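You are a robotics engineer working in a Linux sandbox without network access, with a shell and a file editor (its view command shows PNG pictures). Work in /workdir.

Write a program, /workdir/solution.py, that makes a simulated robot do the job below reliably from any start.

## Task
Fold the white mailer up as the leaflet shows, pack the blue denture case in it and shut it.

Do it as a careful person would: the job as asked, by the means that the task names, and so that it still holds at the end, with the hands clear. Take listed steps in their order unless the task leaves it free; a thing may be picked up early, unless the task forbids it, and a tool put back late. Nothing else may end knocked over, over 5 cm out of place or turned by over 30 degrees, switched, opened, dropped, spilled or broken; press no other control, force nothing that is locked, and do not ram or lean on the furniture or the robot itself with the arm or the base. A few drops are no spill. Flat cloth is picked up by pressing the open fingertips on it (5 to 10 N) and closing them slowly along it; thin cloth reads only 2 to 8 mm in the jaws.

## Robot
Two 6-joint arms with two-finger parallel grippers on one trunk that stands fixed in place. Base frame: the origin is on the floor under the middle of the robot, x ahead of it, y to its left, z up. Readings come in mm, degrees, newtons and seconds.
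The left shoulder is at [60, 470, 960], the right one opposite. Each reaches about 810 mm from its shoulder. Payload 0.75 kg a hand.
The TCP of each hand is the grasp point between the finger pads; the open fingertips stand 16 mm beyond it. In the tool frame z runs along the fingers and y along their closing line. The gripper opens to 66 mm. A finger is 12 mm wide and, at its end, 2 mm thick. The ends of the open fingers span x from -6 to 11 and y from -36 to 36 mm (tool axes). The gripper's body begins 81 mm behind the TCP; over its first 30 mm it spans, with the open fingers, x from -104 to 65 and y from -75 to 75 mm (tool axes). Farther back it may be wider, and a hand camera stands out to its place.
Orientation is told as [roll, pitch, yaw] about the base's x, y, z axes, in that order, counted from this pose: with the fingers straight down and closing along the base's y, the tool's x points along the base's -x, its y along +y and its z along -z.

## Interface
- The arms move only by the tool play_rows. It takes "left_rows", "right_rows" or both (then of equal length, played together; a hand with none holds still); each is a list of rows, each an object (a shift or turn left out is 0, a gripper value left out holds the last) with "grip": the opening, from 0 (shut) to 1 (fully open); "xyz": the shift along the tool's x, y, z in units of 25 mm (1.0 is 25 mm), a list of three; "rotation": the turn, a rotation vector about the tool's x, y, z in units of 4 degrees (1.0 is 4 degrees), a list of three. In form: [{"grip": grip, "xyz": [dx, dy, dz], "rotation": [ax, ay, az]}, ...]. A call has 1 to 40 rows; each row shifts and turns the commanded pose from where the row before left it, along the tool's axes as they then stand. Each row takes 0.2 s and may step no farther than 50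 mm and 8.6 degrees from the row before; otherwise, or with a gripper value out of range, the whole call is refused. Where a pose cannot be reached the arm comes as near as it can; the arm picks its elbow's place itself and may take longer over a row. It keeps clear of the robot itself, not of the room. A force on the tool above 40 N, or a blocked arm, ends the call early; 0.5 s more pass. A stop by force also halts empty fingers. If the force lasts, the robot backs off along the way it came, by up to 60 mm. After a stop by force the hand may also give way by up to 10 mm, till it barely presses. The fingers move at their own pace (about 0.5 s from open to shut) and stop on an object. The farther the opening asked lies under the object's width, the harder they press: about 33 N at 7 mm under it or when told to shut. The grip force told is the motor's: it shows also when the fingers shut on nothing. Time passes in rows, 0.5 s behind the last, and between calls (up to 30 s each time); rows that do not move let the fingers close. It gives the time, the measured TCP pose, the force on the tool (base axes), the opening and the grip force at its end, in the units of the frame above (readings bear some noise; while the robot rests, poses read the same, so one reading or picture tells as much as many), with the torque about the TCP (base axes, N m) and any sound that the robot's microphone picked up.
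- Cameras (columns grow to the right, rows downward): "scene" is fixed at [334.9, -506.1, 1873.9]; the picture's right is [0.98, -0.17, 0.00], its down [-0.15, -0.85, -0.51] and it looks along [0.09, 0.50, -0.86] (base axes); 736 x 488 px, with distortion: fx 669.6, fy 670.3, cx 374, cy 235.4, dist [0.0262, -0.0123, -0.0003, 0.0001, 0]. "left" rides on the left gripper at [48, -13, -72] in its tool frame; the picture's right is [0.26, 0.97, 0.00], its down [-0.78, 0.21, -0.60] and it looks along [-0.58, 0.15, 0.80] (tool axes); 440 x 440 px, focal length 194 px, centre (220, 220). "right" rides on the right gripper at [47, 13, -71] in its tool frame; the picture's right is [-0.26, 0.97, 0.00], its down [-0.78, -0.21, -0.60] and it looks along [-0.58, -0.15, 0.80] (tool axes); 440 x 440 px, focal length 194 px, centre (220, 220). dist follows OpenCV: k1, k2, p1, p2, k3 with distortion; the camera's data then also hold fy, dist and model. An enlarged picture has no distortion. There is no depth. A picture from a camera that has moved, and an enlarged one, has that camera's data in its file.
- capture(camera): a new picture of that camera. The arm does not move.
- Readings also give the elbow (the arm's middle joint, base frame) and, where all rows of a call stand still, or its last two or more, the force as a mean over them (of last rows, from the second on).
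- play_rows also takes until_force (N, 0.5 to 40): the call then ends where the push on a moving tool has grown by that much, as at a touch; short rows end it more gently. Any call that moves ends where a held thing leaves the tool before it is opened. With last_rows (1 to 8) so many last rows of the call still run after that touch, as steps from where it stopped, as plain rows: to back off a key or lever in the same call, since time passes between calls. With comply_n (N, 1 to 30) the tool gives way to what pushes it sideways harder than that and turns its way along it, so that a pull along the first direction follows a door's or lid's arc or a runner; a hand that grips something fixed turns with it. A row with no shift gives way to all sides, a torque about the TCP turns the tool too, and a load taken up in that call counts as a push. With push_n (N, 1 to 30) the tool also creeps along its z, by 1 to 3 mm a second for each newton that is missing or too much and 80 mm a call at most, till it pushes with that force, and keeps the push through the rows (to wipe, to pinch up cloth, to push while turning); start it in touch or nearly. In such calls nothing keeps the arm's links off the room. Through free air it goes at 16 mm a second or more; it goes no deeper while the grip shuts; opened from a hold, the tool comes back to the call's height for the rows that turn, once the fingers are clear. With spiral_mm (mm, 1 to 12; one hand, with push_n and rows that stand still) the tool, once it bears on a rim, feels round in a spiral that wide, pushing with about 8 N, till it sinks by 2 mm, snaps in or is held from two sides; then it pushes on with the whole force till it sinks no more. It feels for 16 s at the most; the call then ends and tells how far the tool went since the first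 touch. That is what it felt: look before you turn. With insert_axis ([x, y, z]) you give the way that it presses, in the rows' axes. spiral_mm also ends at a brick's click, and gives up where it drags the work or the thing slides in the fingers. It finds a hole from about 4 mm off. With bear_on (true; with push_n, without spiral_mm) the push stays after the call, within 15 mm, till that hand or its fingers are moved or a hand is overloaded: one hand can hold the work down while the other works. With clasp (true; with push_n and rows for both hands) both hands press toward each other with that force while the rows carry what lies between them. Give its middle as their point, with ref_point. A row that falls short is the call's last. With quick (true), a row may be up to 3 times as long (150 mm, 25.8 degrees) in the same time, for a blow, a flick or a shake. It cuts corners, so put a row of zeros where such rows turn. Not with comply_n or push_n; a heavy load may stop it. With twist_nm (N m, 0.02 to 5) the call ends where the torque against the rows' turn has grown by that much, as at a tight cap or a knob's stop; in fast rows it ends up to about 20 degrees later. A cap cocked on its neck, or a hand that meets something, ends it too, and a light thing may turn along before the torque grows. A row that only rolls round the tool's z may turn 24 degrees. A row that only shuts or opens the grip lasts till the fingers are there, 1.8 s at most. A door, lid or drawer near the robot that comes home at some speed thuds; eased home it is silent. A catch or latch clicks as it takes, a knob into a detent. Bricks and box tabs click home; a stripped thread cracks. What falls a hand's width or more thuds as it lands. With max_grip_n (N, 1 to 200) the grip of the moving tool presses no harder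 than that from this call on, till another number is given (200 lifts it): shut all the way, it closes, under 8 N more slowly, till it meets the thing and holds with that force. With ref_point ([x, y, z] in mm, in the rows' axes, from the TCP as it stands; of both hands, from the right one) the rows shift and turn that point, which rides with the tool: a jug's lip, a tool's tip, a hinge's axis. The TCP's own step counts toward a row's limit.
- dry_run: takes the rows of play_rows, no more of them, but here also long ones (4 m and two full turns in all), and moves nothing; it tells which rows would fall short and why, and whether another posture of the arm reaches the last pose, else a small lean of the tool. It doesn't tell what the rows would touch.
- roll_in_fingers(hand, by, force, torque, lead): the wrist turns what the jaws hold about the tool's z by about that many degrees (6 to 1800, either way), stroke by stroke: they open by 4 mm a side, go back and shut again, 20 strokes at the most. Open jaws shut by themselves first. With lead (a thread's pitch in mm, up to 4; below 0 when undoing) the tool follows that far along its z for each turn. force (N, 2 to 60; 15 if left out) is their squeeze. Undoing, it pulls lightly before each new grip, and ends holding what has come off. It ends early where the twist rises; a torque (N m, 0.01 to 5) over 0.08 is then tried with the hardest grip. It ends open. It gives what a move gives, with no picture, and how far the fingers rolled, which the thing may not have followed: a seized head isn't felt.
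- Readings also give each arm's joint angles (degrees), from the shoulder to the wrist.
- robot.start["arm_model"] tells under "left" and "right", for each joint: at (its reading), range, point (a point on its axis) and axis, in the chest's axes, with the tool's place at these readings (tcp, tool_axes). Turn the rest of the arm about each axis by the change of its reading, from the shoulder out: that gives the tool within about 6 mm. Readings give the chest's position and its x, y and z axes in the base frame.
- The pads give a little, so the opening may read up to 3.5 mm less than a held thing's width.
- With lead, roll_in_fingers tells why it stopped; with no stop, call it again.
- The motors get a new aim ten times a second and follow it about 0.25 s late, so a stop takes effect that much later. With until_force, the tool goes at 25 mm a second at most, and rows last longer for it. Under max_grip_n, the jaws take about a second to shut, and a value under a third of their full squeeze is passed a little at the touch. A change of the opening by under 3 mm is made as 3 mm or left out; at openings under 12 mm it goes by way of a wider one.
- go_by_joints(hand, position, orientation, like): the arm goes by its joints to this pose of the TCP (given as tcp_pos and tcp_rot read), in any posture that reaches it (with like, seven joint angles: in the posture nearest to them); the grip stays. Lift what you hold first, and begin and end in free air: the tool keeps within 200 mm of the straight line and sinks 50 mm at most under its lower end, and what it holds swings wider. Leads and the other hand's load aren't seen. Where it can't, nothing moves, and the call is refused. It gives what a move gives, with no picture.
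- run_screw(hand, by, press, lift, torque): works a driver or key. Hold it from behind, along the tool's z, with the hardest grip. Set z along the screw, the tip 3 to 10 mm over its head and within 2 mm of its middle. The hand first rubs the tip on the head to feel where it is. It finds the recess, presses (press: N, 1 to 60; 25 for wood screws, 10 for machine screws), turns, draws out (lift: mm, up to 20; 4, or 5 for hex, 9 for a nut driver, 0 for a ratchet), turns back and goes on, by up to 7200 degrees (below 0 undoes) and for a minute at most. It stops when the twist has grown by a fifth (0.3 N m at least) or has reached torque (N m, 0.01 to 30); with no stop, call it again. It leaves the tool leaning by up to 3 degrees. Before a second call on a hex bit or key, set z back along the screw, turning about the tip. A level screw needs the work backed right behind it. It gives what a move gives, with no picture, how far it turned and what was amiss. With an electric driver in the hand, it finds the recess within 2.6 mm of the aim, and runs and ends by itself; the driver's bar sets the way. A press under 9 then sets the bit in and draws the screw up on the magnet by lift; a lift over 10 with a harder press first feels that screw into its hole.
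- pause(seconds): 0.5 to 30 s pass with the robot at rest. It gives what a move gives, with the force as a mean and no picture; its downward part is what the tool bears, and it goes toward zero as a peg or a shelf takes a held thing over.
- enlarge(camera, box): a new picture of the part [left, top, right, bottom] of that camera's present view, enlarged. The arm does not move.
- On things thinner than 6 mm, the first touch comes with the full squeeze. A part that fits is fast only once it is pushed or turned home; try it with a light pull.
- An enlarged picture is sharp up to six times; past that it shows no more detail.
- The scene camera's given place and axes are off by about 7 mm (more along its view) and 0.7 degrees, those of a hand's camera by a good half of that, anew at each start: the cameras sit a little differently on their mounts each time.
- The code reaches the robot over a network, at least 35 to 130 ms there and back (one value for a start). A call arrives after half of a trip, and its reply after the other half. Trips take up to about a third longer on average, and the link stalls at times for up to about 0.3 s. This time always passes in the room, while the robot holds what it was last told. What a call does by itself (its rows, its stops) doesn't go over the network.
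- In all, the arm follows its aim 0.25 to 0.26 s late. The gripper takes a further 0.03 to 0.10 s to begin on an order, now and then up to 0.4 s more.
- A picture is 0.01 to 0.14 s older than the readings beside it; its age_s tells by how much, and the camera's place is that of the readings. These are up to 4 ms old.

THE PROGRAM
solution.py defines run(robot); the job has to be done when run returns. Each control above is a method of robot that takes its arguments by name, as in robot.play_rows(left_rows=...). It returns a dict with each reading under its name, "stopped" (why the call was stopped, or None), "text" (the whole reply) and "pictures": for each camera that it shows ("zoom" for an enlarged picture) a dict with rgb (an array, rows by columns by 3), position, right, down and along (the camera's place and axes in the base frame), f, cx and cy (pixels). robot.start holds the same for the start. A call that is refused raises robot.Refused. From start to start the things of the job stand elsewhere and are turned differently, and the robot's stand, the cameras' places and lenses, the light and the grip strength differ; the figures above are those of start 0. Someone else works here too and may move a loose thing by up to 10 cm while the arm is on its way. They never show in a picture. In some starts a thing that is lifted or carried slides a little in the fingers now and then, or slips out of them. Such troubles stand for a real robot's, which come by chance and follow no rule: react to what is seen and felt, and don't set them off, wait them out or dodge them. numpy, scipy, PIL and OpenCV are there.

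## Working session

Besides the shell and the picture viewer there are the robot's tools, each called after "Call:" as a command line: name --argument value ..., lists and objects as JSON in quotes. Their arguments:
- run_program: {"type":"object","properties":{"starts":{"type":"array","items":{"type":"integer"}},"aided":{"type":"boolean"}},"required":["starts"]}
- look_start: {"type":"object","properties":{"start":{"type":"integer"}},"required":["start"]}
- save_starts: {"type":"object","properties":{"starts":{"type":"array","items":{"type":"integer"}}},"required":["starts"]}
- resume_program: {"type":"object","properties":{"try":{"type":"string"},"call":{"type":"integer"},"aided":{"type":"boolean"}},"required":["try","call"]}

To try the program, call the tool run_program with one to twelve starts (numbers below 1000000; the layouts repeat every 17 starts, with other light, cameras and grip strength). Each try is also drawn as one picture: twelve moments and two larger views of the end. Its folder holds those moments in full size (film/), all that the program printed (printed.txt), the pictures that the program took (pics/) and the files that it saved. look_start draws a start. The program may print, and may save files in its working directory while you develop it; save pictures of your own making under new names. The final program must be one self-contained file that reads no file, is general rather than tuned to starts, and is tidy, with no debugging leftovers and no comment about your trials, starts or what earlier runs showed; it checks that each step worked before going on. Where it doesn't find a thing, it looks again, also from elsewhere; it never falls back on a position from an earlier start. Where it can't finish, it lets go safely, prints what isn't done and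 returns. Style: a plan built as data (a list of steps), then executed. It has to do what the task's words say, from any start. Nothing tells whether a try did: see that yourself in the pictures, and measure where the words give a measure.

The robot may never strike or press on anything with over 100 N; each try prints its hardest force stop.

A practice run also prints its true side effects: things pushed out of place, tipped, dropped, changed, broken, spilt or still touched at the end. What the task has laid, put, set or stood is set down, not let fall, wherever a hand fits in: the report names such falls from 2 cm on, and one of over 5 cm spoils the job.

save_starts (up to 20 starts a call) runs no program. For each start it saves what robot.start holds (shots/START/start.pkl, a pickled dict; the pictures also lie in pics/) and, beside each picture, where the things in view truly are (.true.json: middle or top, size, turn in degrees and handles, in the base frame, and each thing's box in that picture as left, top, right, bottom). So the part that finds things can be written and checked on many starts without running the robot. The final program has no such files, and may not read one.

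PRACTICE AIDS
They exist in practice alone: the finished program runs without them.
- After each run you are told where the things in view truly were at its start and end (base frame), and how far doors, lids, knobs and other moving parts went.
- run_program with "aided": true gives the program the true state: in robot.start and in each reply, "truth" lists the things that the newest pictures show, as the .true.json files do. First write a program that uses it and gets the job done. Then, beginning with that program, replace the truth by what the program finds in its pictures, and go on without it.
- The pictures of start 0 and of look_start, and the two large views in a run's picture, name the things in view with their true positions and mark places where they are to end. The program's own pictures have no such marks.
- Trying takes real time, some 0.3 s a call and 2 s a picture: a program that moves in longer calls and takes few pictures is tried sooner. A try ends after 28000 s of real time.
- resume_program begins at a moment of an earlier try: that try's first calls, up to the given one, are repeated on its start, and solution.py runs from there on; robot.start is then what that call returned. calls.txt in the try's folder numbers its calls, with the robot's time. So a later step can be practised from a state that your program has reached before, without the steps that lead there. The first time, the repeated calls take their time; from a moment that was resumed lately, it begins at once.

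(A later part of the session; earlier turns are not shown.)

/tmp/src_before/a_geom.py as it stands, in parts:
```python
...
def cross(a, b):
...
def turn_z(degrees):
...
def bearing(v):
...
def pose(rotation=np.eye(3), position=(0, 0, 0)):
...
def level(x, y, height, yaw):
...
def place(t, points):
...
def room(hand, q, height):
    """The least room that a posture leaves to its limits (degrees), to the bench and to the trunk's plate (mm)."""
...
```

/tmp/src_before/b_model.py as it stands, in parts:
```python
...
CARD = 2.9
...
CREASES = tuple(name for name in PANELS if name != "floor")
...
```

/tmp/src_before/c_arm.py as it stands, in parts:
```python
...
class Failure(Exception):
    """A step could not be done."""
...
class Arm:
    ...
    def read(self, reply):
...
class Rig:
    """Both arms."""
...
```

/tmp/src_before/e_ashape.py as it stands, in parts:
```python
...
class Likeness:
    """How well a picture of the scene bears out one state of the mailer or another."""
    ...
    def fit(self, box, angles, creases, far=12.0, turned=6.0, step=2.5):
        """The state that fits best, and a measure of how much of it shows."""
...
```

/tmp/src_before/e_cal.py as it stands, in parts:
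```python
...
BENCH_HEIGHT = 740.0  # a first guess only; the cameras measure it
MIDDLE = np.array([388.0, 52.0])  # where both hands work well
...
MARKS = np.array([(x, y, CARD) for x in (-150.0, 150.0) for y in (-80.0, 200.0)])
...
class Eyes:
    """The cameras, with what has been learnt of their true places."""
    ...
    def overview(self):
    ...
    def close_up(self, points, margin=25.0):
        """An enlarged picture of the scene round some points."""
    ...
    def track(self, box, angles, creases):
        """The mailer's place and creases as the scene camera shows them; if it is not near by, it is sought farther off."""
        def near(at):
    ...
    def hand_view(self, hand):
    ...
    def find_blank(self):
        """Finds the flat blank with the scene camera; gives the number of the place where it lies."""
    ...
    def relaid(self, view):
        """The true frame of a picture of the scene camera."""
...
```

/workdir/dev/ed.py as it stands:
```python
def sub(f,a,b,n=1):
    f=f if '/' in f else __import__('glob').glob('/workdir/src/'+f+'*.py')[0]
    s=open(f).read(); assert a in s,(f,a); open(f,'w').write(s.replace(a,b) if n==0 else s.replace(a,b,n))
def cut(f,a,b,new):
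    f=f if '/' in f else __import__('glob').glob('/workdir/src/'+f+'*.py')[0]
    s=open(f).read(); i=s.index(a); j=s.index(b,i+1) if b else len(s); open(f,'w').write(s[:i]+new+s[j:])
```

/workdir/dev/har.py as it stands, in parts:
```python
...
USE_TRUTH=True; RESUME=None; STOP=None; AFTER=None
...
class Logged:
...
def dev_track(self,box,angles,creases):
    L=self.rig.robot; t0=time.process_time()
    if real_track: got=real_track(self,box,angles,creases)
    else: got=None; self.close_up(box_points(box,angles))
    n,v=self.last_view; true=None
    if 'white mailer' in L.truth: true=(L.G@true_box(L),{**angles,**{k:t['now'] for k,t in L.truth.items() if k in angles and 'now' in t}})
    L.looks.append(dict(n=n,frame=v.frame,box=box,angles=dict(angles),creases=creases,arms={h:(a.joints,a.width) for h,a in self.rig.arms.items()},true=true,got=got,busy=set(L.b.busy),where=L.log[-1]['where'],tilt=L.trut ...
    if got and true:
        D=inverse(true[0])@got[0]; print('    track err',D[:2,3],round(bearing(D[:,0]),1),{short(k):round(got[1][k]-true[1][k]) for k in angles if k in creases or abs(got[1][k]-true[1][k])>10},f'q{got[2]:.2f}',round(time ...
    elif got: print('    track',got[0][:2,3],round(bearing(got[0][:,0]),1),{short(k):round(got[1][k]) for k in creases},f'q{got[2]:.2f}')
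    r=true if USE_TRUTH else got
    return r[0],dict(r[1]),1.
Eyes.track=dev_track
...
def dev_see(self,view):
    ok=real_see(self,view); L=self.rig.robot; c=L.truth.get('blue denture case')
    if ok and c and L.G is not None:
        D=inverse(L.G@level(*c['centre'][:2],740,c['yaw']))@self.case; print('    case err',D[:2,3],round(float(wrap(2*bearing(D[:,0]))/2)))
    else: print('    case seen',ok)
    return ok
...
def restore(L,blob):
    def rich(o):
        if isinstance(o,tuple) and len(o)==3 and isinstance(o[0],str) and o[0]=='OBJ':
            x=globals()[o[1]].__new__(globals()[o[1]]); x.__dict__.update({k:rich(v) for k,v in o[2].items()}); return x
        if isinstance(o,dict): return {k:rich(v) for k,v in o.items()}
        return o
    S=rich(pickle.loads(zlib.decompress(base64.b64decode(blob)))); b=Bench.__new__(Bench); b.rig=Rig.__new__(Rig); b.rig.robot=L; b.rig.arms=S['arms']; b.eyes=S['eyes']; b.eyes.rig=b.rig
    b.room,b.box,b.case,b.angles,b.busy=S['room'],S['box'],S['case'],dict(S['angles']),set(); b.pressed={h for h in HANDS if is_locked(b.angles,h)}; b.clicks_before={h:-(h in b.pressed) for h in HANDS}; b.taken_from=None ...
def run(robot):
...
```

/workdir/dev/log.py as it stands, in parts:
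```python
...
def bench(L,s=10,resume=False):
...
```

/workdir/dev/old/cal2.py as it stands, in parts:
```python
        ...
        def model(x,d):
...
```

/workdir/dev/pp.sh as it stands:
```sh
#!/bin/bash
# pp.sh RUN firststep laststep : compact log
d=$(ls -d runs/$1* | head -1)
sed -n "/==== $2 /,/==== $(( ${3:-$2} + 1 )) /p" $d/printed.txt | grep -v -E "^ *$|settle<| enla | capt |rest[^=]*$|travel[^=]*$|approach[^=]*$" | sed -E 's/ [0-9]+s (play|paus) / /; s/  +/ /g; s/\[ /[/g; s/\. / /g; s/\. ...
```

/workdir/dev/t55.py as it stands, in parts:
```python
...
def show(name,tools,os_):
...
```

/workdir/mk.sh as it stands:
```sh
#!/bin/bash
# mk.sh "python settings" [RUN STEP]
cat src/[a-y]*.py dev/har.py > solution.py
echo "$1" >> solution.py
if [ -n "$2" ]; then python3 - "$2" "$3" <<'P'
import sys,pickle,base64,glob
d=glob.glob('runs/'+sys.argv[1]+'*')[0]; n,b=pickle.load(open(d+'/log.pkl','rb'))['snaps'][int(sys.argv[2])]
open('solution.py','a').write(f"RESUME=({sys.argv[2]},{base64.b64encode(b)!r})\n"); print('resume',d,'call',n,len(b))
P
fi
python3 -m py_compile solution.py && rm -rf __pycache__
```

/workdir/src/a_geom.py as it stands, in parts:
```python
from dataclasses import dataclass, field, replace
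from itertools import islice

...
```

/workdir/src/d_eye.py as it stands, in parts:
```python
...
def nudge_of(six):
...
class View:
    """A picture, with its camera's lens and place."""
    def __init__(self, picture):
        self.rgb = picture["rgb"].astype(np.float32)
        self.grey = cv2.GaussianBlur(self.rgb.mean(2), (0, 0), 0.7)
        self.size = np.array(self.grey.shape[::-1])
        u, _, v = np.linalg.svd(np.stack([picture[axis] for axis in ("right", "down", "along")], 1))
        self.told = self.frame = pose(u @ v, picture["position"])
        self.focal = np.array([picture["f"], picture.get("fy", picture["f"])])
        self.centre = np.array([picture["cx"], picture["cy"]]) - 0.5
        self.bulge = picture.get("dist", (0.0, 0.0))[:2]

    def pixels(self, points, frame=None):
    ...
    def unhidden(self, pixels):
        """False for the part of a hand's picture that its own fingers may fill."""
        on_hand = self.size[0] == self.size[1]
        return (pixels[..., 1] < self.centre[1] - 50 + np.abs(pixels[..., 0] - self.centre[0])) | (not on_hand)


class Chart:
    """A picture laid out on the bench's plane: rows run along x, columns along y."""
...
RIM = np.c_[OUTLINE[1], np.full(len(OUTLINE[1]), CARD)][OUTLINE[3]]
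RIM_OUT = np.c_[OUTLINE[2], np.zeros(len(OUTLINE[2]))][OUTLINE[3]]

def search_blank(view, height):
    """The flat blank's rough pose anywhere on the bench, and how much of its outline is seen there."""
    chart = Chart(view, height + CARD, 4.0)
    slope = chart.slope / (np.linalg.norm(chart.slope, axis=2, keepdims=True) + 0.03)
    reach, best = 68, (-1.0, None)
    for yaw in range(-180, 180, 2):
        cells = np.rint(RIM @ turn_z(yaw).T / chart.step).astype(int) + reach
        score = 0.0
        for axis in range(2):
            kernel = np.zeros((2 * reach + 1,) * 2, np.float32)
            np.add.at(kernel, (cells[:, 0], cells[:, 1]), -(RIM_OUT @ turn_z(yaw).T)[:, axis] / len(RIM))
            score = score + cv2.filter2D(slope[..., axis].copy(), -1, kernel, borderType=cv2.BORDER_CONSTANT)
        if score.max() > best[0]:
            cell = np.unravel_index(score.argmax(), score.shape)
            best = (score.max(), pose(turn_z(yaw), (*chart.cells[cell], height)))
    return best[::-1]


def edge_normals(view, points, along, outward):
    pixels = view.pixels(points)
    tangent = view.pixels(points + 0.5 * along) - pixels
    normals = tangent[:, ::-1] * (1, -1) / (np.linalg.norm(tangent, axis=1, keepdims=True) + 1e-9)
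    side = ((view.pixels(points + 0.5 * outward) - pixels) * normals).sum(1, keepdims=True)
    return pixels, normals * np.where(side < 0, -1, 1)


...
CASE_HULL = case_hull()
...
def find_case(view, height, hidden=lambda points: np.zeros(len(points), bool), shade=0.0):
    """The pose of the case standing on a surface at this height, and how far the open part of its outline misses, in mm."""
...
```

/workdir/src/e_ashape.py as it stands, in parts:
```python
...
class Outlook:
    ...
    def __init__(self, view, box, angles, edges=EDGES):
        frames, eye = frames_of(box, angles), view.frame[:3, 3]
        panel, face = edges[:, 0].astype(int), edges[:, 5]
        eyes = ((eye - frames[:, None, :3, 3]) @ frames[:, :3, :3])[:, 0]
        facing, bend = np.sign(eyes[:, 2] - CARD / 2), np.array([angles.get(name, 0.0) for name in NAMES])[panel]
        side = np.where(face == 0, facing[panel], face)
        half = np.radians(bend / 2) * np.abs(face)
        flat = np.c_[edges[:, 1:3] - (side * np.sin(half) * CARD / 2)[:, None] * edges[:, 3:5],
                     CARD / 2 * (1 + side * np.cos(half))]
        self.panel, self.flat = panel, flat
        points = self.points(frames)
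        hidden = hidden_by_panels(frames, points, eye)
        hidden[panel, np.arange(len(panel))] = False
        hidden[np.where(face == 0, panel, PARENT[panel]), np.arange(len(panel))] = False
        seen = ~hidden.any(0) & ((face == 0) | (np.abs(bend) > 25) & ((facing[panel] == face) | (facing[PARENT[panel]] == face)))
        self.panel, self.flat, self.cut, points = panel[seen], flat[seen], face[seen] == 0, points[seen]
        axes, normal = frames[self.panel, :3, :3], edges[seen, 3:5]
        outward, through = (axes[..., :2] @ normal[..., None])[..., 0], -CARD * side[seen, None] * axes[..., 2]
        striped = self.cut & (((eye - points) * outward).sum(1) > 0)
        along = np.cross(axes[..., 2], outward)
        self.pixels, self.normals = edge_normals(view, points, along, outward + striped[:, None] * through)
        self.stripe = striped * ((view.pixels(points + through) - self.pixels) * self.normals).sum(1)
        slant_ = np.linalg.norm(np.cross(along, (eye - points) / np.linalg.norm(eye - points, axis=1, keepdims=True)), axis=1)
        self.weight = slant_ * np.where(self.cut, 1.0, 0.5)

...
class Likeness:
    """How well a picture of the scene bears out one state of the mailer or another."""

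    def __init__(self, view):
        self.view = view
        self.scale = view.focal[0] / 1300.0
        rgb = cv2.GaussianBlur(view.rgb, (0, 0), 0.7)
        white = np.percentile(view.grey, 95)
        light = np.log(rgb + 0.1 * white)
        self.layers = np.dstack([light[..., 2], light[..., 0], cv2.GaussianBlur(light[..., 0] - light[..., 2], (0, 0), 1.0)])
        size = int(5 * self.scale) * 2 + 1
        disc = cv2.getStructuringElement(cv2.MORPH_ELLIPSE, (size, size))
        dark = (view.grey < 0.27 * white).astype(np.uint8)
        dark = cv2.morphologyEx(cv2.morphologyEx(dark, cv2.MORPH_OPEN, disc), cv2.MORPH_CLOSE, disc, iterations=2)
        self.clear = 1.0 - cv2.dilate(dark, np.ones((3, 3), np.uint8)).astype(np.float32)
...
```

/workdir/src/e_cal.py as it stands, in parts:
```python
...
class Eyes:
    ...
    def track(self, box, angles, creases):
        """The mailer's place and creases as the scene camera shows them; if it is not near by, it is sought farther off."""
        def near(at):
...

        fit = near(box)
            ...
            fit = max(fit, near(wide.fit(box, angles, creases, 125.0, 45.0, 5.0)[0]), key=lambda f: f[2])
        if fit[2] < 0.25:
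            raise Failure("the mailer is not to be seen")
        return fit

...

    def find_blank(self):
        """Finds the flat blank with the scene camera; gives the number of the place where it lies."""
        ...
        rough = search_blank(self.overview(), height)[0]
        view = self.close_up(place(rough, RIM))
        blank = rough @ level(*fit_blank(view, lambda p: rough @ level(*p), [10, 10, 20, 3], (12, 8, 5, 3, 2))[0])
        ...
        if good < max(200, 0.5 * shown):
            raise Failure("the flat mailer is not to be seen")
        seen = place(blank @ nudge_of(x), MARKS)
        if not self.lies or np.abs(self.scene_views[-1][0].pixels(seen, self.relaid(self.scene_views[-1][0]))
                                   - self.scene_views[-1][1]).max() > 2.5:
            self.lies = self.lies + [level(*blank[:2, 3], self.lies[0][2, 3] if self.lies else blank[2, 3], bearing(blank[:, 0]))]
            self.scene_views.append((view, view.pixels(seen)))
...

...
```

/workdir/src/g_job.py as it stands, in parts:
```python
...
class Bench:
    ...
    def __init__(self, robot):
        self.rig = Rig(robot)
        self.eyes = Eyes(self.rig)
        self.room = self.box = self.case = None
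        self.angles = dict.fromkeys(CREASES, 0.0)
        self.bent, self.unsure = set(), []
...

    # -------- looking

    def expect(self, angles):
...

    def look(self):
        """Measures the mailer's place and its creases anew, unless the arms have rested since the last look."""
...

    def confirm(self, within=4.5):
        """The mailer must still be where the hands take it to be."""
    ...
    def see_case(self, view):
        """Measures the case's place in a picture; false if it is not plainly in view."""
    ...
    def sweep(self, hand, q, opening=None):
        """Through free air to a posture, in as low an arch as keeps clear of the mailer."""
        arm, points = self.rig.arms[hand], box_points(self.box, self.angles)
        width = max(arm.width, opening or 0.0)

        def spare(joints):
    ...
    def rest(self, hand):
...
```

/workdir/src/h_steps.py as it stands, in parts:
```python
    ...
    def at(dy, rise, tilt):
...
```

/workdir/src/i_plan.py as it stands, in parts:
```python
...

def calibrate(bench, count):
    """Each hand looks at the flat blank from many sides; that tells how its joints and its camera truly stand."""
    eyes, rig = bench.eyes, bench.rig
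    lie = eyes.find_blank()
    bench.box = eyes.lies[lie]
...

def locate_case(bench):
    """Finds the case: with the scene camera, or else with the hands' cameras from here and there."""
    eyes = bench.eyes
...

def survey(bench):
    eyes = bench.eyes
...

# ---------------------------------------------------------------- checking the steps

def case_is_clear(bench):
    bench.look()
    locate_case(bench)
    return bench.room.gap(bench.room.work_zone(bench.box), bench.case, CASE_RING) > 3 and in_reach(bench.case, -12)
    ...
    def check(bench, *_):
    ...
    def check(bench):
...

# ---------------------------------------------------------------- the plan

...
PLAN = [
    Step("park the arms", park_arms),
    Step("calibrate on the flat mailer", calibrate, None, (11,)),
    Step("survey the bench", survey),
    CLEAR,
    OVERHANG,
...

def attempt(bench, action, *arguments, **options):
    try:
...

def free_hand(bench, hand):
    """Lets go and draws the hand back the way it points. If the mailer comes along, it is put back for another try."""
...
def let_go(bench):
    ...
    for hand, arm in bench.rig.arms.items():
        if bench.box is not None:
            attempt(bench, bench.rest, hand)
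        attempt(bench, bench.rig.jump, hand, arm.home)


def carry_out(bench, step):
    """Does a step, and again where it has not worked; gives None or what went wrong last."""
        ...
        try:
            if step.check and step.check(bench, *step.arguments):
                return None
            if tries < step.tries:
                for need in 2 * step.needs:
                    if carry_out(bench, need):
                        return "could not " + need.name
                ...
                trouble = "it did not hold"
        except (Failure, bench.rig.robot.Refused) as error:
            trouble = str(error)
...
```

```bash
cd /workdir && cp -r src src_067 && cat > /tmp/e1.py <<'E'
exec(open('dev/ed.py').read())
sub('a_','from dataclasses import dataclass, field, replace\n','''"""Folds a flat mailer into a box, packs a denture case in it and shuts it.

The arms and cameras are first calibrated on the flat blank. From then on a hinged model of the mailer is fitted to the
scene camera's pictures, and every move is given in the frame of that model. The job itself is the list PLAN near the end.
Lengths are in mm, angles in degrees, forces in newtons."""

from dataclasses import dataclass, field, replace
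''')
sub('d_','''        self.size = np.array(self.grey.shape[::-1])
''','''        self.size = np.array(self.grey.shape[::-1])
        self.on_hand = self.size[0] == self.size[1]
''')
sub('d_','''        on_hand = self.size[0] == self.size[1]
        return (pixels[..., 1] < self.centre[1] - 50 + np.abs(pixels[..., 0] - self.centre[0])) | (not on_hand)''',
'''        return (pixels[..., 1] < self.centre[1] - 50 + np.abs(pixels[..., 0] - self.centre[0])) | (not self.on_hand)''')
cut('d_','def search_blank','def edge_normals','''def search_blank(view, height, near=None):
    """The flat blank's rough pose: anywhere on the bench, or near to a pose."""
    chart = Chart(view, height + CARD, 4.0)
    slope = chart.slope / (np.linalg.norm(chart.slope, axis=2, keepdims=True) + 0.03)
    allowed = near is None or np.linalg.norm(chart.cells - near[:2, 3], axis=2) < 70
    reach, found = 68, []
    for yaw in range(-180, 180, 2) if near is None else bearing(near[:, 0]) + np.arange(-14, 15, 2):
        cells = np.rint(RIM @ turn_z(yaw).T / chart.step).astype(int) + reach
        score = 0.0
        for axis in range(2):
            kernel = np.zeros((2 * reach + 1,) * 2, np.float32)
            np.add.at(kernel, (cells[:, 0], cells[:, 1]), -(RIM_OUT @ turn_z(yaw).T)[:, axis] / len(RIM))
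            score = score + allowed * cv2.filter2D(slope[..., axis].copy(), -1, kernel, borderType=cv2.BORDER_CONSTANT)
        found.append((score.max(), *chart.cells[np.unravel_index(score.argmax(), score.shape)], height, yaw))
    return level(*max(found)[1:])


''')
sub('e_a','''    """How well a picture of the scene bears out one state of the mailer or another."""

    def __init__(self, view):
        self.view = view
        self.scale = view.focal[0] / 1300.0
''','''    """How well a picture bears out one state of the mailer or another."""

    def __init__(self, view):
        self.view = view
        self.scale = view.focal[0] / (400.0 if view.on_hand else 1300.0)  # pixels to the millimetre
''')
sub('e_a',"        slant_ = np.linalg.norm(np.cross(along, (eye - points) / np.linalg.norm(eye - points, axis=1, keepdims=True)), axis=1)\n        self.weight = slant_ * np.where(self.cut, 1.0, 0.5)",
"        broadside = np.linalg.norm(np.cross(along, eye - points), axis=1) / np.linalg.norm(eye - points, axis=1)\n        self.weight = broadside * np.where(self.cut, 1.0, 0.5)")
sub('e_cal','''        """The mailer's place and creases as the scene camera shows them; if it is not near by, it is sought farther off."""''',
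'''        """The mailer's place and creases as the scene camera shows them, and how much of it shows so.
        If it is not near by, it is sought farther off."""''')
sub('e_cal','''        if fit[2] < 0.25:
            raise Failure("the mailer is not to be seen")
''','')
cut('e_cal','    def find_blank(self):','        view = self.close_up(place(rough, RIM))','''    def find_blank(self, lookout):
        """Measures the flat blank with the scene camera, where a picture of the bench suggests it.
        Gives the number of the place where it lies, or None."""
        height = self.lies[-1][2, 3] if self.lies else BENCH_HEIGHT
        rough = search_blank(lookout, height)
        if lookout.on_hand:
            rough = search_blank(self.overview(), height, rough)
''')
sub('e_cal','''            raise Failure("the flat mailer is not to be seen")
        seen = place(blank @ nudge_of(x), MARKS)
        if not self.lies or np.abs(self.scene_views[-1][0].pixels(seen, self.relaid(self.scene_views[-1][0]))
                                   - self.scene_views[-1][1]).max() > 2.5:
''','''            return None
        seen = place(blank @ nudge_of(x), MARKS)
        if not any(np.abs(last.pixels(seen, self.relaid(last)) - pixels).max() < 2.5 for last, pixels in self.scene_views[-1:]):
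''')
cut('g_','    def look(self):','    def confirm(','''    def look(self, near=None):
        """Measures the mailer's place and its creases anew, unless the arms have rested since the last look.
        At another place than its last one, more of it has to show."""
        if self.seen_at != self.rig.calls:
            box, angles, shown = self.eyes.track(self.box if near is None else near, self.angles, self.unsure)
            if shown < (0.25 if near is None else 0.36):
                raise Failure("the mailer is not to be seen")
            self.box, self.angles = box, {name: angles[name] if name in self.bent else 0.0 for name in CREASES}
            self.unsure, self.seen_at = [], self.rig.calls

    def lookouts(self):
        """Pictures of the bench: from the scene camera, and then from the hands' cameras here and there."""
        yield self.eyes.overview()
        for hand, swing in (("right", 35), ("right", 12), ("right", 58), ("left", -35), ("left", -12)):
            self.sweep(hand, np.array([swing, 5.0, 85.0, 0.0, 85.0, 0.0]), 66)
            view = self.eyes.hand_view(hand)
            self.rest(hand)
            yield view

''')
sub('g_','''keeps clear of the mailer."""
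        arm, points''','''keeps clear of the mailer."""
        if self.box is None:
            return self.rig.sweep(hand, q, opening)
        arm, points''')
sub('g_','''    # -------- looking
''','''    def attempt(self, action, *arguments, **options):
        """Whether an action runs through."""
        try:
            action(*arguments, **options)
        except self.troubles:
            return False
        return True

    # -------- looking
''')
sub('g_','''        self.eyes = Eyes(self.rig)
''','''        self.eyes = Eyes(self.rig)
        self.troubles = (Failure, robot.Refused)
''')
sub('i_','''def calibrate(bench, count):''','''def locate_blank(bench):
    """Finds the mailer while it is flat; gives the number of the place where it lies."""
    for view in bench.lookouts():
        lie = bench.eyes.find_blank(view)
        if lie is not None:
            return lie
    raise Failure("the flat mailer is not to be seen")


def locate_mailer(bench):
    """Finds the mailer in any state: near where it was, or else anywhere on the bench."""
    if bench.attempt(bench.look):
        return
    for view in bench.lookouts():
        places = Likeness(view).places(level(*MIDDLE, bench.box[2, 3], 0), bench.angles, 240.0, 180.0, 6.0)
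        if any(bench.attempt(bench.look, at) for at in places[:2]):
            return
    raise Failure("the mailer is not to be seen")


def locate_case(bench):
    if bench.case_seen_at == bench.rig.calls:
        return
    for view in bench.lookouts():
        rough = None if view.on_hand else find_case(view, bench.box[2, 3])[0]
        if bench.see_case(view if rough is None else bench.eyes.close_up(place(rough, CASE_HULL), 70.0)):
            return
    raise Failure("the case is not to be seen")


def calibrate(bench, count):''')
sub('i_','lie = eyes.find_blank()','lie = locate_blank(bench)')
sub('i_','eyes.find_blank()','locate_blank(bench)')
cut('i_','''def locate_case(bench):
    """Finds the case: with''','def survey','')
s=open('src/i_plan.py').read()
a=s.index('# ---------------------------------------------------------------- checking the steps'); b=s.index('# ---------------------------------------------------------------- the plan')
s=s[:a]+s[a:b].replace('        bench.look()\n','').replace('    bench.look()\n','')+s[b:]
a=s.index('def attempt(bench'); b=s.index('def free_hand')
s=s[:a]+s[b:].replace('attempt(bench, ','bench.attempt(')
open('src/i_plan.py','w').write(s)
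sub('i_','''        if bench.box is not None:
            bench.attempt(bench.rest, hand)
''','''        bench.attempt(bench.rest, hand)
''')
sub('i_','''def carry_out(bench, step):''','''def is_done(bench, step):
    locate_mailer(bench)
    return step.check(bench, *step.arguments)


def carry_out(bench, step):''')
sub('i_','if step.check and step.check(bench, *step.arguments):','if step.check and is_done(bench, step):')
sub('i_','except (Failure, bench.rig.robot.Refused) as error:','except bench.troubles as error:')
sub('dev/har.py','return r[0],dict(r[1]),1.','return r[0],dict(r[1]),1. if USE_TRUTH else r[2]')
sub('dev/har.py',"b.taken_from=None;","b.taken_from=None; b.troubles=(Failure,L.Refused); b.room and b.room.__dict__.setdefault('slant',b.room.overhang);")
sub('dev/har.py',"ACTS=[]\n","""ACTS=[]; FAULTS=[]; BEFORE=None
real_play=Rig.play
def play(self,*a,**k):
    real_play(self,*a,**k)
    if FAULTS and self.robot.log[-1]['where'].startswith(FAULTS[0][0]):
        FAULTS[0][1]-=1
        if FAULTS[0][1]<=0: f=FAULTS.pop(0); print('  !!! injected',f); raise Failure('injected')
Rig.play=play
""")
sub('dev/har.py',"        L.b=b\n","        L.b=b\n        if BEFORE: BEFORE(b)\n")
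sub('dev/har.py',"else: print('    case seen',ok)","else: print('    case seen',ok)")
sub('dev/har.py',"    S=rich(pickle.loads(","    View.on_hand=False\n    S=rich(pickle.loads(")
E
python3 /tmp/e1.py && ./mk.sh "USE_TRUTH=False" && sed -n '/checking the steps/,/the plan/p' src/i_plan.py | head -70; grep -n "search_blank" -r src dev | head; dev/pp.sh 067_start47 16 16 | head -40
```

```text
# ---------------------------------------------------------------- checking the steps

def case_is_clear(bench):
    locate_case(bench)
    return bench.room.gap(bench.room.work_zone(bench.box), bench.case, CASE_RING) > 3 and in_reach(bench.case, -12)


def overhangs(bench):
    off = inverse(bench.room.overhang) @ bench.box
    return abs(off[0, 3]) < 18 and abs(off[1, 3]) < 7 and abs(bearing(off[:, 0])) < 4.5


def is_near(bench, goal, far, turned):
    return (np.array(gap(bench.box, goal)) < (far, turned)).all()


def is_aslant(bench):
    return is_near(bench, bench.room.slant, 32, 9)


def is_at_work(bench):
    """Once the lid hangs over the front wall, the mailer stays where it is."""
    return is_near(bench, bench.room.work, 15, 7) or bench.angles["lid"] > 20


def folded(least, *creases):
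    def check(bench, *_):
        return all(bench.angles[crease] > least for crease in creases)
    return check


def side_is_home(bench, hand):
    return is_locked(bench.angles, hand) and hand in bench.pressed


def is_packed(bench):
    locate_case(bench)
    return bench.in_box(bench.case)


def lies_within(*half_size):
    def check(bench):
        return is_packed(bench) and (np.abs(place(inverse(bench.box) @ bench.case, CASE_RING)[:, :2] - CASE_MIDDLE) < half_size).all()
    return check


def tuck_is_ready(bench):
    """Folding the tuck also bends the lid back, which the wings need to pass over the side walls."""
    return folded(52, "tuck")(bench) and bench.angles["lid"] < -2


def is_shut(bench):
    return bench.angles["lid"] > 86 and bench.angles["tuck"] > 70


# ---------------------------------------------------------------- the plan
src/e_cal.py:166:        rough = search_blank(lookout, height)
src/e_cal.py:168:            rough = search_blank(self.overview(), height, rough)
src/d_eye.py:80:def search_blank(view, height, near=None):
dev/t1.py:4:    v=shot_view(i); t0=time.time(); B,sc=search_blank(v,740.); m=shot_truth(i)['white mailer']
dev/old/e19.py:6:    v=eyes.overview(); B,sc=search_blank(v,740.)
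==== 16 turn the case along the box at call 559
 -- act 16 turn the case along the box
 track err [0.4 -0.3] 0.4 {} q0.40 0.6
[565] turn_case l:e[-1.2 -0.7 -0.3] F[-4 -1 1] w66 
[567] turn_case l:e[-1.2 -1.2 -0.1] F[-4 -3 1] w66 
[568] turn_case l:e[1.6 -0.6 -0.3] F[-1 -1 2] w55 M=(389,57,741,-76,0) C=(386,58,757,100,0)
[569] follow<turn_case l:e[-1.2 -2.7 -1.9] F[-6 -2 1] w55 C=(391,57,757,125,0)
[570] follow<turn_case l:e[-1.4 -1.4 -0.2] F[-7 -2 1] w55 M=(389,57,742,-76,0) C=(398,54,760,159,2)
[571] follow<turn_case l:e[-2.7 -0.6 -1.7] F[-7 -3 1] w55 M=(395,47,741,-65,0) C=(397,55,760,-169,7)
[572] follow<turn_case l:e[-1.6 -1.1 -1.6] F[-7 -3 1] w55 M=(399,44,742,-62,0) C=(396,54,761,-160,7)
[573] follow<turn_case l:e[-1.6 -1.1 -1.6] F[-6 -2 0] w55 M=(399,43,742,-61,0)
[574] turn_case l:e[-0.8 -0.7 0.7] F[3 2 5] w55 M=(399,43,741,-61,0) C=(397,53,760,-160,7)
[575] leave_box<turn_case l:e[-0.6 -0.4 -0.3] F[3 1 0] w63 lid=-11 M=(399,43,742,-61,0) C=(397,53,757,-160,0)
[576] leave_box<turn_case l:e[1.4 -5 -1.7] F[8 2 -2] 
[577] withdraw<leave_box l:e[2 -1.7 -1.6] F[6 1 -2] 
 track err [-0.1 -0.6] 0.5 {} q0.43 1.9
 case err [0 0.4] 0
==== 17 fold the left wing at call 581
```

```bash
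cd /workdir && ./mk.sh "USE_TRUTH=False
FAULTS=[['follow<roll_side',3],['follow<fold_tuck',2],['pack_case',2],['follow<turn_case',2],['follow<fold_wing',3],['follow<shut_lid',4]]
def BEFORE(b):
    b.box=slid(b.box,(200,100,90)); real=b.lookouts
    def lookouts():
        g=real(); next(g); del b.lookouts; yield from g
    b.lookouts=lookouts
" 067_start47 12
```

```text
resume runs/067_start47 call 344 278940
```

Call:
resume_program --try "runs/067_start47" --call 344 --aided true

```text
start 47: the program ran to its end; ended at 1542 s after 556 calls; force stops 0; side effects: none; picture: runs/068_start47/film.png
truly, at the start (base frame, mm): white mailer middle [308.0, 107.0, 741.0], turned -17.0 degrees; blue denture case middle [566.0, 18.0, 754.0], turned 72.0 degrees; white mailer inside top [309.0, 111.0, 743.0], turned -17.0 degrees; white mailer lid middle [352.0, 255.0, 741.0], turned to -0.0 degrees (shut 90.0, open 0.0); white mailer back wall middle [330.0, 182.0, 741.0], turned to -0.0 degrees (shut 90.0, open 0.0); white mailer front wall middle [286.0, 33.0, 741.0], turned to 0.0 degrees (shut 90.0, open 0.0); white mailer right lid wing middle [435.0, 231.0, 741.0], turned to 0.0 degrees (shut 90.0, open 0.0); white mailer left lid wing middle [270.0, 281.0, 741.0], turned to 0.0 degrees (shut 90.0, open 0.0); white mailer tuck flap middle [373.0, 325.0, 741.0], turned to -0.0 degrees (shut 90.0, open 0.0); white mailer right back ear middle [423.0, 153.0, 741.0], turned to 0.0 degrees (shut 90.0, open 0.0); white mailer right front ear middle [379.0, 6.0, 741.0], turned to -0.0 degrees (shut 90.0, open 0.0); white mailer left back ear middle [237.0, 209.0, 741.0], turned to 0.0 degrees (shut 90.0, open 0.0); white mailer left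 front ear middle [193.0, 62.0, 741.0], turned to -0.0 degrees (shut 90.0, open 0.0); white mailer right outer wall middle [409.0, 77.0, 741.0], turned to -0.0 degrees (shut 90.0, open 0.0); white mailer left outer wall middle [207.0, 138.0, 741.0], turned to -0.0 degrees (shut 90.0, open 0.0); white mailer right wall top middle [437.0, 69.0, 741.0], turned to -0.0 degrees (shut 90.0, open 0.0)
truly, at the end (base frame, mm): white mailer middle [384.0, 51.0, 741.0], turned -79.0 degrees; blue denture case middle [386.0, 51.0, 757.0], turned -176.0 degrees; white mailer inside top [388.0, 52.0, 743.0], turned -79.0 degrees; leaflet middle [571.0, 487.0, 873.0], turned -47.0 degrees; white mailer right wall top middle [398.0, -23.0, 794.0], turned to 94.1 degrees (shut 90.0, open 0.0); white mailer left wall top middle [370.0, 125.0, 794.0], turned to 94.1 degrees (shut 90.0, open 0.0); white mailer right front ear middle [369.0, -28.0, 767.0], turned to 89.4 degrees (shut 90.0, open 0.0); white mailer right outer wall middle [399.0, -26.0, 768.0], turned to 89.5 degrees (shut 90.0, open 0.0)
truly, parts that move: white mailer lid turns from 90 (shut) to 0 (open) degrees: -0 at the start, -23.2 to 91.5 on the way, 91.4 at the end; white mailer back wall turns from 90 (shut) to 0 (open) degrees: -0 at the start, -0 to 139.6 on the way, 91.1 at the end; white mailer front wall turns from 90 (shut) to 0 (open) degrees: 0 at the start, 0 to 139.2 on the way, 89.3 at the end; white mailer right lid wing turns from 90 (shut) to 0 (open) degrees: 0 at the start, 0 to 150.8 on the way, 89.5 at the end; white mailer left lid wing turns from 90 (shut) to 0 (open) degrees: 0 at the start, 0 to 149.8 on the way, 88.8 at the end; white mailer tuck flap turns from 90 (shut) to 0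 (open) degrees: -0 at the start, -0 to 121.5 on the way, 88.1 at the end; white mailer right back ear turns from 90 (shut) to 0 (open) degrees: 0 at the start, -7 to 154.6 on the way, 89.4 at the end; white mailer right front ear turns from 90 (shut) to 0 (open) degrees: -0 at the start, -9.5 to 152.9 on the way, 89.4 at the end
                                                                                                                                                                                                                                                                                                                                                                                                                                                                                                                                                                                                                                                                                                                                                                                                                                                                                                                                                                                                                                                                                                                                                                                                                                                                                                                                                                                                                                                                                                                                                                                                                                                                                                                                                                                                                                                                                                                                                                                                                                                                                                                                                    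                                                                                                                                                                                                                                                                                                        
12@344(12,12) 13@442 14@493(14,14) 15@574(15,15,15) 16@643(16,9,16,16) 17@715(17,17) 18@790 19@826(19,19) | calls 900 t 1537 cpu 143 |
```

```bash
cd /workdir && grep -n -E "injected|-- act|track err" runs/068_start47/printed.txt | cut -c1-150 | head -24; sed -n 1,14p runs/068_start47/printed.txt | cut -c1-140; grep -c "free_hand" runs/068_start47/printed.txt
```

```text
5:    track err [212.6 206.5] 126.4 {'front': 15} q-0.03 5.8
11:    track err [-0.   0.6] 0.3 {} q0.53 0.6
12:  -- act 12 roll the left wall over its ears
15:    track err [-0.1  0.6] 0.3 {} q0.53 0.6
39:    track err [-0.  -0.1] 0.3 {'back': 0} q0.48 1.4
43:  !!! injected ['follow<roll_side', 0]
44:roll the left wall over its ears: injected
47:    track err [ 0.2 -2.5] 1.0 {'back': -1, 'lo': 2} q0.42 1.5
50:    track err [-0.2 -0.5] 0.4 {'lo': 41} q0.42 0.6
54:    track err [-0.4  0. ] 0.8 {'lo': 42} q0.42 0.6
57:    track err [-0.3  0.2] 1.0 {'lo': 42} q0.42 0.7
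64:    track err [-0.   0.4] 0.7 {'lo': 42} q0.45 0.7
65:  -- act 12 roll the left wall over its ears
68:    track err [-0.5  0.3] 0.8 {'lo': 42} q0.45 0.7
80:    track err [0.5 0.1] 0.7 {'lo': 42} q0.42 0.6
103:    track err [-0.1  0.2] 0.6 {'back': 7, 'lid': -11, 'lo': 0, 'lt': 19, 'li': -19} q0.40 2.7
116:    track err [ 0.3 -1. ] 1.1 {} q0.48 0.5
118:  -- act 13 roll the right wall over its ears
121:    track err [ 0.5 -0.9] 1.1 {} q0.40 0.5
136:    track err [ 0.4 -0.4] 0.9 {} q0.44 0.5
159:    track err [ 0.4 -0.4] 0.3 {'back': -1, 'ro': 0, 'rt': 13, 'ri': -13} q0.38 2.5
173:    track err [ 0.1 -0.8] 0.1 {} q0.43 0.5
175:  -- act 14 fold the tuck
178:    track err [ 0.2 -0.1] 0.1 {} q0.43 0.5
==== 12 roll the left wall over its ears at call 344
[345] 659s enla near<track lid=1 back=64 front=83 rw=0 lw=4 tuck=0 rbe=92 rfe=91 lbe=89 lfe=92 ro=1 lo=1 rt=0 ri=0 lt=0 li=0 M=(387,49,741,-
[346] 659s enla track<look 
[347] 659s enla near<track 
    track err [212.6 206.5] 126.4 {'front': 15} q-0.03 5.8
[348] 659s capt overview<lookouts 
[349] 666s play lookouts<lookouts 
[350] 666s capt hand_view<lookouts 
[351] 668s play rest<lookouts 
[352] 668s enla near<track 
    track err [-0.   0.6] 0.3 {} q0.53 0.6
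  -- act 12 roll the left wall over its ears
[353] 676s play travel<approach 
[354] 676s enla near<track 
10
```

View /workdir/runs/068_start47/film.png

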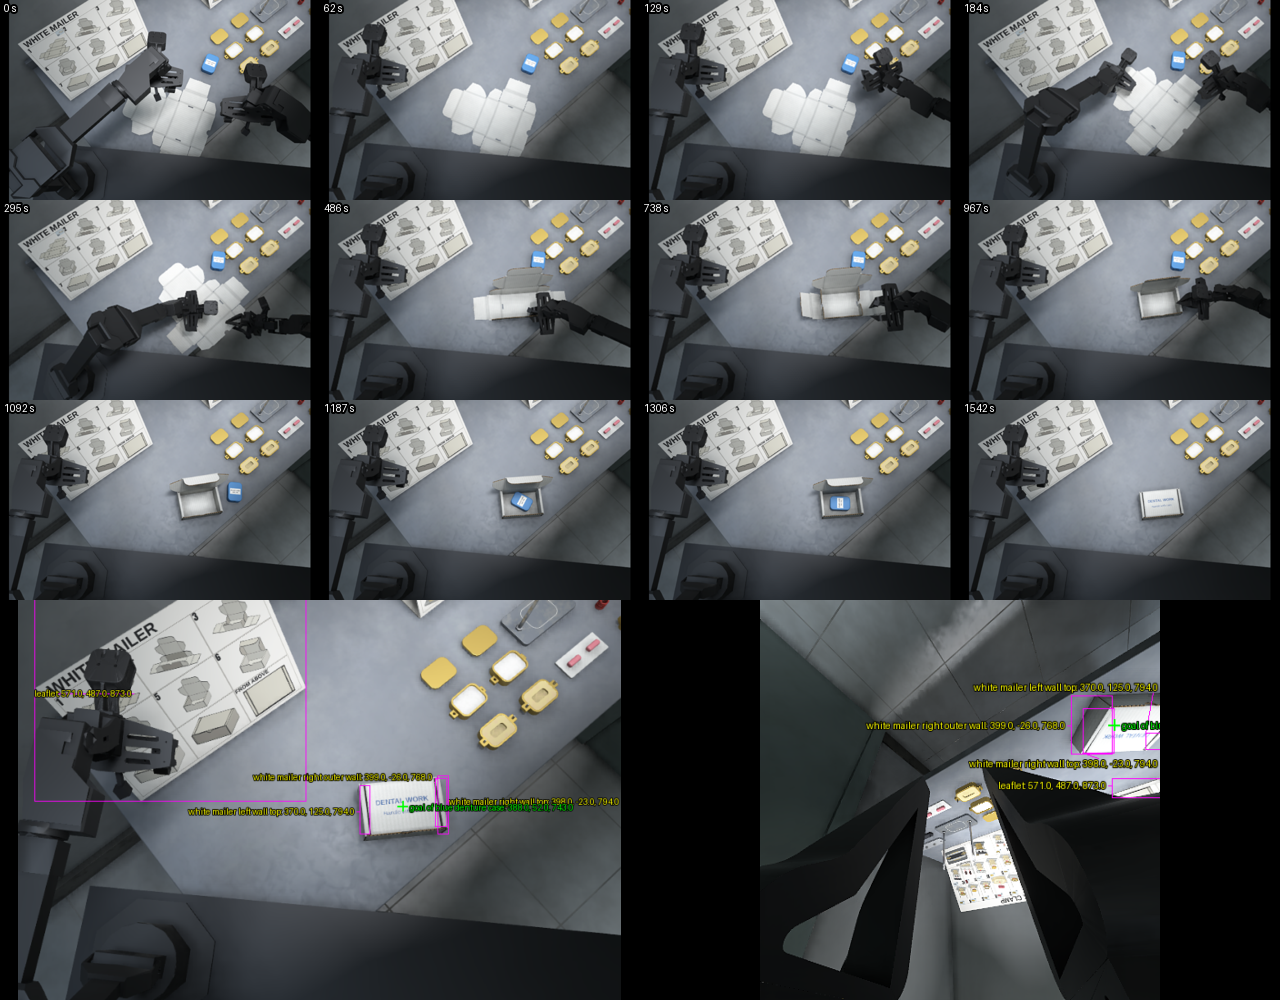

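```bash
cd /workdir && ./mk.sh "USE_TRUTH=False
FAULTS=[['slide_blank',2],['follow<fold_front',3],['carry<raise_back',1],['follow<fold_back',2],['carry<carry_to',1],['follow<fold_ear',3],['carry<get_under_side',2],['pinch_side',1],['turn_case',1]]
def BEFORE(b):
    real=b.lookouts
    def lookouts():
        g=real(); next(g); del b.lookouts; yield from g
    b.lookouts=lookouts
" && echo ok
```

```text
ok
```

Call:
run_program --starts '[51,54]' --aided true

```text
start 51: the program ran to its end; ended at 1676 s after 855 calls; force stops 2, the hardest at 40 N; side effects: none; picture: runs/069_start51/film.png
truly, at the start (base frame, mm): white mailer middle [382.0, 44.0, 741.0], turned -44.0 degrees; blue denture case middle [635.0, -128.0, 754.0], turned -31.0 degrees; white mailer inside top [384.0, 47.0, 743.0], turned -44.0 degrees; white mailer left outer wall middle [306.0, 117.0, 741.0], turned to -0.0 degrees (shut 90.0, open 0.0); white mailer left wall top middle [285.0, 138.0, 741.0], turned to -0.0 degrees (shut 90.0, open 0.0); white mailer left back ear middle [365.0, 166.0, 741.0], turned to 0.0 degrees (shut 90.0, open 0.0); white mailer left inner wall middle [264.0, 158.0, 741.0], turned to -0.0 degrees (shut 90.0, open 0.0); white mailer left front ear middle [259.0, 57.0, 741.0], turned to -0.0 degrees (shut 90.0, open 0.0); white mailer back wall middle [436.0, 100.0, 741.0], turned to -0.0 degrees (shut 90.0, open 0.0); white mailer left lid wing middle [428.0, 215.0, 741.0], turned to 0.0 degrees (shut 90.0, open 0.0); white mailer right front ear middle [398.0, -79.0, 741.0], turned to -0.0 degrees (shut 90.0, open 0.0); white mailer front wall middle [327.0, -12.0, 741.0], turned to 0.0 degrees (shut 90.0, open 0.0);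 white mailer lid middle [489.0, 154.0, 741.0], turned to -0.0 degrees (shut 90.0, open 0.0); white mailer right inner wall middle [499.0, -71.0, 741.0], turned to -0.0 degrees (shut 90.0, open 0.0); white mailer right wall top middle [478.0, -50.0, 741.0], turned to -0.0 degrees (shut 90.0, open 0.0); white mailer right outer wall middle [457.0, -30.0, 741.0], turned to -0.0 degrees (shut 90.0, open 0.0)
truly, at the end (base frame, mm): white mailer middle [399.0, 56.0, 741.0], turned -80.0 degrees; blue denture case middle [635.0, -128.0, 754.0], turned -31.0 degrees; white mailer inside top [403.0, 57.0, 743.0], turned -80.0 degrees; white mailer left lid wing middle [449.0, 153.0, 844.0], turned to 3.4 degrees (shut 90.0, open 0.0); white mailer tuck flap middle [477.0, 71.0, 915.0], turned to 0.1 degrees (shut 90.0, open 0.0); white mailer left inner wall middle [369.0, 217.0, 745.0], turned to 0.5 degrees (shut 90.0, open 0.0); white mailer left wall top middle [374.0, 189.0, 743.0], turned to 0.3 degrees (shut 90.0, open 0.0); white mailer left front ear middle [352.0, 123.0, 770.0], turned to 91.2 degrees (shut 90.0, open 0.0); white mailer left back ear middle [418.0, 137.0, 770.0], turned to 88.3 degrees (shut 90.0, open 0.0); white mailer left outer wall middle [380.0, 159.0, 742.0], turned to 1.7 degrees (shut 90.0, open 0.0); white mailer lid middle [466.0, 69.0, 843.0], turned to 0.7 degrees (shut 90.0, open 0.0); leaflet middle [673.0, 336.0, 873.0], turned -55.0 degrees; white mailer right inner wall middle [428.0, -105.0, 744.0], turned to 1.3 degrees (shut 90.0, open 0.0); white mailer front wall middle [344.0, 46.0, 767.0], turned to 80.9 degrees (shut 90.0, open 0.0); white mailer back wall middle [454.0, 66.0, 768.0], turned to 80.2 degrees (shut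 90.0, open 0.0); white mailer right lid wing middle [482.0, -16.0, 844.0], turned to 0.1 degrees (shut 90.0, open 0.0)
truly, parts that move: white mailer left outer wall turns from 90 (shut) to 0 (open) degrees: -0 at the start, -0 to 15 on the way, 1.7 at the end; white mailer left wall top turns from 90 (shut) to 0 (open) degrees: -0 at the start, -0 to 8.5 on the way, 0.3 at the end; white mailer left back ear turns from 90 (shut) to 0 (open) degrees: 0 at the start, -6.8 to 148.8 on the way, 88.3 at the end; white mailer left inner wall turns from 90 (shut) to 0 (open) degrees: -0 at the start, -0 to 7.6 on the way, 0.5 at the end; white mailer left front ear turns from 90 (shut) to 0 (open) degrees: -0 at the start, -2.3 to 153.4 on the way, 91.2 at the end; white mailer back wall turns from 90 (shut) to 0 (open) degrees: -0 at the start, -0.4 to 139.5 on the way, 80.2 at the end; white mailer left lid wing turns from 90 (shut) to 0 (open) degrees: 0 at the start, 0 to 14.2 on the way, 3.4 at the end; white mailer right front ear turns from 90 (shut) to 0 (open) degrees: -0 at the start, -2.3 to 153.4 on the way, 90.2 at the end
                                                                                                                                                                                                                                                                                                                                                                                                                                                                                                                                                                                                                                                                                                                                                                                                                                                                                                                                                                                                                                                                                                                                                                                                                                                                                             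                                                                                                                                                                                                                                                                                                                                                                                                                                                                                                                                                                                                                                                                                                                                                                                                                                                                                                                                                                  
0@0 1@2 2@58 3@61() 4@62(4,4) 5@112 6@147(6,6,4,4,6,4,4,6) 7@332(7,7) 8@382(8,8) 9@431 10@451(10,10) 11@532 12@584 FAILED roll the left wall over its ears: the mailer is not to be seen | calls 855 t 1676 cpu 665 | 185:stopped in row 6 (left hand): the force on the too 250:stopped in row 6 (left hand): the force on the too

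start 54: the program ran to its end; ended at 1334 s after 788 calls; force stops 2, the hardest at 43 N; side effects: none; picture: runs/069_start54/film.png
truly, at the start (base frame, mm): white mailer middle [413.0, 114.0, 741.0], turned -28.0 degrees; blue denture case middle [603.0, -99.0, 754.0], turned -124.0 degrees; white mailer inside top [415.0, 118.0, 743.0], turned -28.0 degrees; white mailer left lid wing middle [409.0, 292.0, 741.0], turned to 0.0 degrees (shut 90.0, open 0.0); white mailer left back ear middle [363.0, 227.0, 741.0], turned to 0.0 degrees (shut 90.0, open 0.0); white mailer back wall middle [450.0, 184.0, 741.0], turned to -0.0 degrees (shut 90.0, open 0.0); white mailer lid middle [485.0, 251.0, 741.0], turned to -0.0 degrees (shut 90.0, open 0.0); white mailer left outer wall middle [320.0, 163.0, 741.0], turned to -0.0 degrees (shut 90.0, open 0.0); white mailer tuck flap middle [519.0, 315.0, 741.0], turned to -0.0 degrees (shut 90.0, open 0.0); white mailer left wall top middle [294.0, 177.0, 741.0], turned to -0.0 degrees (shut 90.0, open 0.0); white mailer right lid wing middle [562.0, 212.0, 741.0], turned to 0.0 degrees (shut 90.0, open 0.0); white mailer left inner wall middle [268.0, 191.0, 741.0], turned to -0.0 degrees (shut 90.0, open 0.0); white mailer right back ear middle [535.0, 137.0, 741.0], turned to 0.0 degrees (shut 90.0, open 0.0); white mailer left front ear middle [292.0, 92.0, 741.0], turned to -0.0 degrees (shut 90.0, open 0.0); white mailer right outer wall middle [506.0, 66.0, 741.0], turned to -0.0 degrees (shut 90.0, open 0.0); white mailer front wall middle [377.0, 46.0, 741.0], turned to 0.0 degrees (shut 90.0, open 0.0)
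truly, at the end (base frame, mm): white mailer middle [395.0, 66.0, 741.0], turned -78.0 degrees; blue denture case middle [603.0, -99.0, 754.0], turned -124.0 degrees; white mailer inside top [399.0, 67.0, 743.0], turned -78.0 degrees; white mailer left lid wing middle [442.0, 164.0, 844.0], turned to 4.0 degrees (shut 90.0, open 0.0); white mailer tuck flap middle [471.0, 83.0, 915.0], turned to 0.6 degrees (shut 90.0, open 0.0); white mailer left wall top middle [368.0, 192.0, 751.0], turned to 119.5 degrees (shut 90.0, open 0.0); white mailer left front ear middle [348.0, 132.0, 769.0], turned to 91.9 degrees (shut 90.0, open 0.0); white mailer left inner wall middle [374.0, 165.0, 750.0], turned to 61.6 degrees (shut 90.0, open 0.0); white mailer left back ear middle [412.0, 146.0, 770.0], turned to 91.8 degrees (shut 90.0, open 0.0); white mailer left outer wall middle [373.0, 169.0, 745.0], turned to 7.2 degrees (shut 90.0, open 0.0); white mailer lid middle [461.0, 81.0, 843.0], turned to 1.1 degrees (shut 90.0, open 0.0); white mailer front wall middle [342.0, 55.0, 768.0], turned to 84.1 degrees (shut 90.0, open 0.0); white mailer back wall middle [450.0, 78.0, 768.0], turned to 80.5 degrees (shut 90.0, open 0.0); leaflet middle [675.0, 400.0, 873.0], turned -40.0 degrees; white mailer right lid wing middle [480.0, -4.0, 844.0], turned to 0.1 degrees (shut 90.0, open 0.0)
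truly, parts that move: white mailer left lid wing turns from 90 (shut) to 0 (open) degrees: 0 at the start, 0 to 14.6 on the way, 4 at the end; white mailer left back ear turns from 90 (shut) to 0 (open) degrees: 0 at the start, -7.2 to 150.4 on the way, 91.8 at the end; white mailer back wall turns from 90 (shut) to 0 (open) degrees: -0 at the start, -1.4 to 139.7 on the way, 80.5 at the end; white mailer lid turns from 90 (shut) to 0 (open) degrees: -0 at the start, -0 to 14.4 on the way, 1.1 at the end; white mailer left outer wall turns from 90 (shut) to 0 (open) degrees: -0 at the start, -1.5 to 90.9 on the way, 7.2 at the end; white mailer tuck flap turns from 90 (shut) to 0 (open) degrees: -0 at the start, -0 to 1 on the way, 0.6 at the end; white mailer left wall top turns from 90 (shut) to 0 (open) degrees: -0 at the start, -0 to 132.5 on the way, 119.5 at the end; white mailer right lid wing turns from 90 (shut) to 0 (open) degrees: 0 at the start, 0 to 0.1 on the way, 0.1 at the end
                                                                                                                                                                                                                                                                                                                                                                                                                                                                                                                                                                                                                                                                                                                                                                                                                                                                                                                                                                                                                                                                                                                                                                                                                                                                                                                                                                                                                                              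                                                                                                                                                                                                                                                                                                                                                                                                                                                                                                                                                                                                                                                                                                                                                                                                                  
0@0 1@2 2@74 3@77() 4@78 5@110 6@145(6,4,6,4,6,4,6) 7@311(7,7) 8@362(8,8) 9@412 10@433(10,10) 11@512 12@565(12,9,9,12,12,9,12) FAILED roll the left wall over its ears: it did not hold | calls 788 t 1334 cpu 200 | 205:stopped in row 6 (left hand): the force on the too 251:stopped in row 6 (right hand): the force on the to
```

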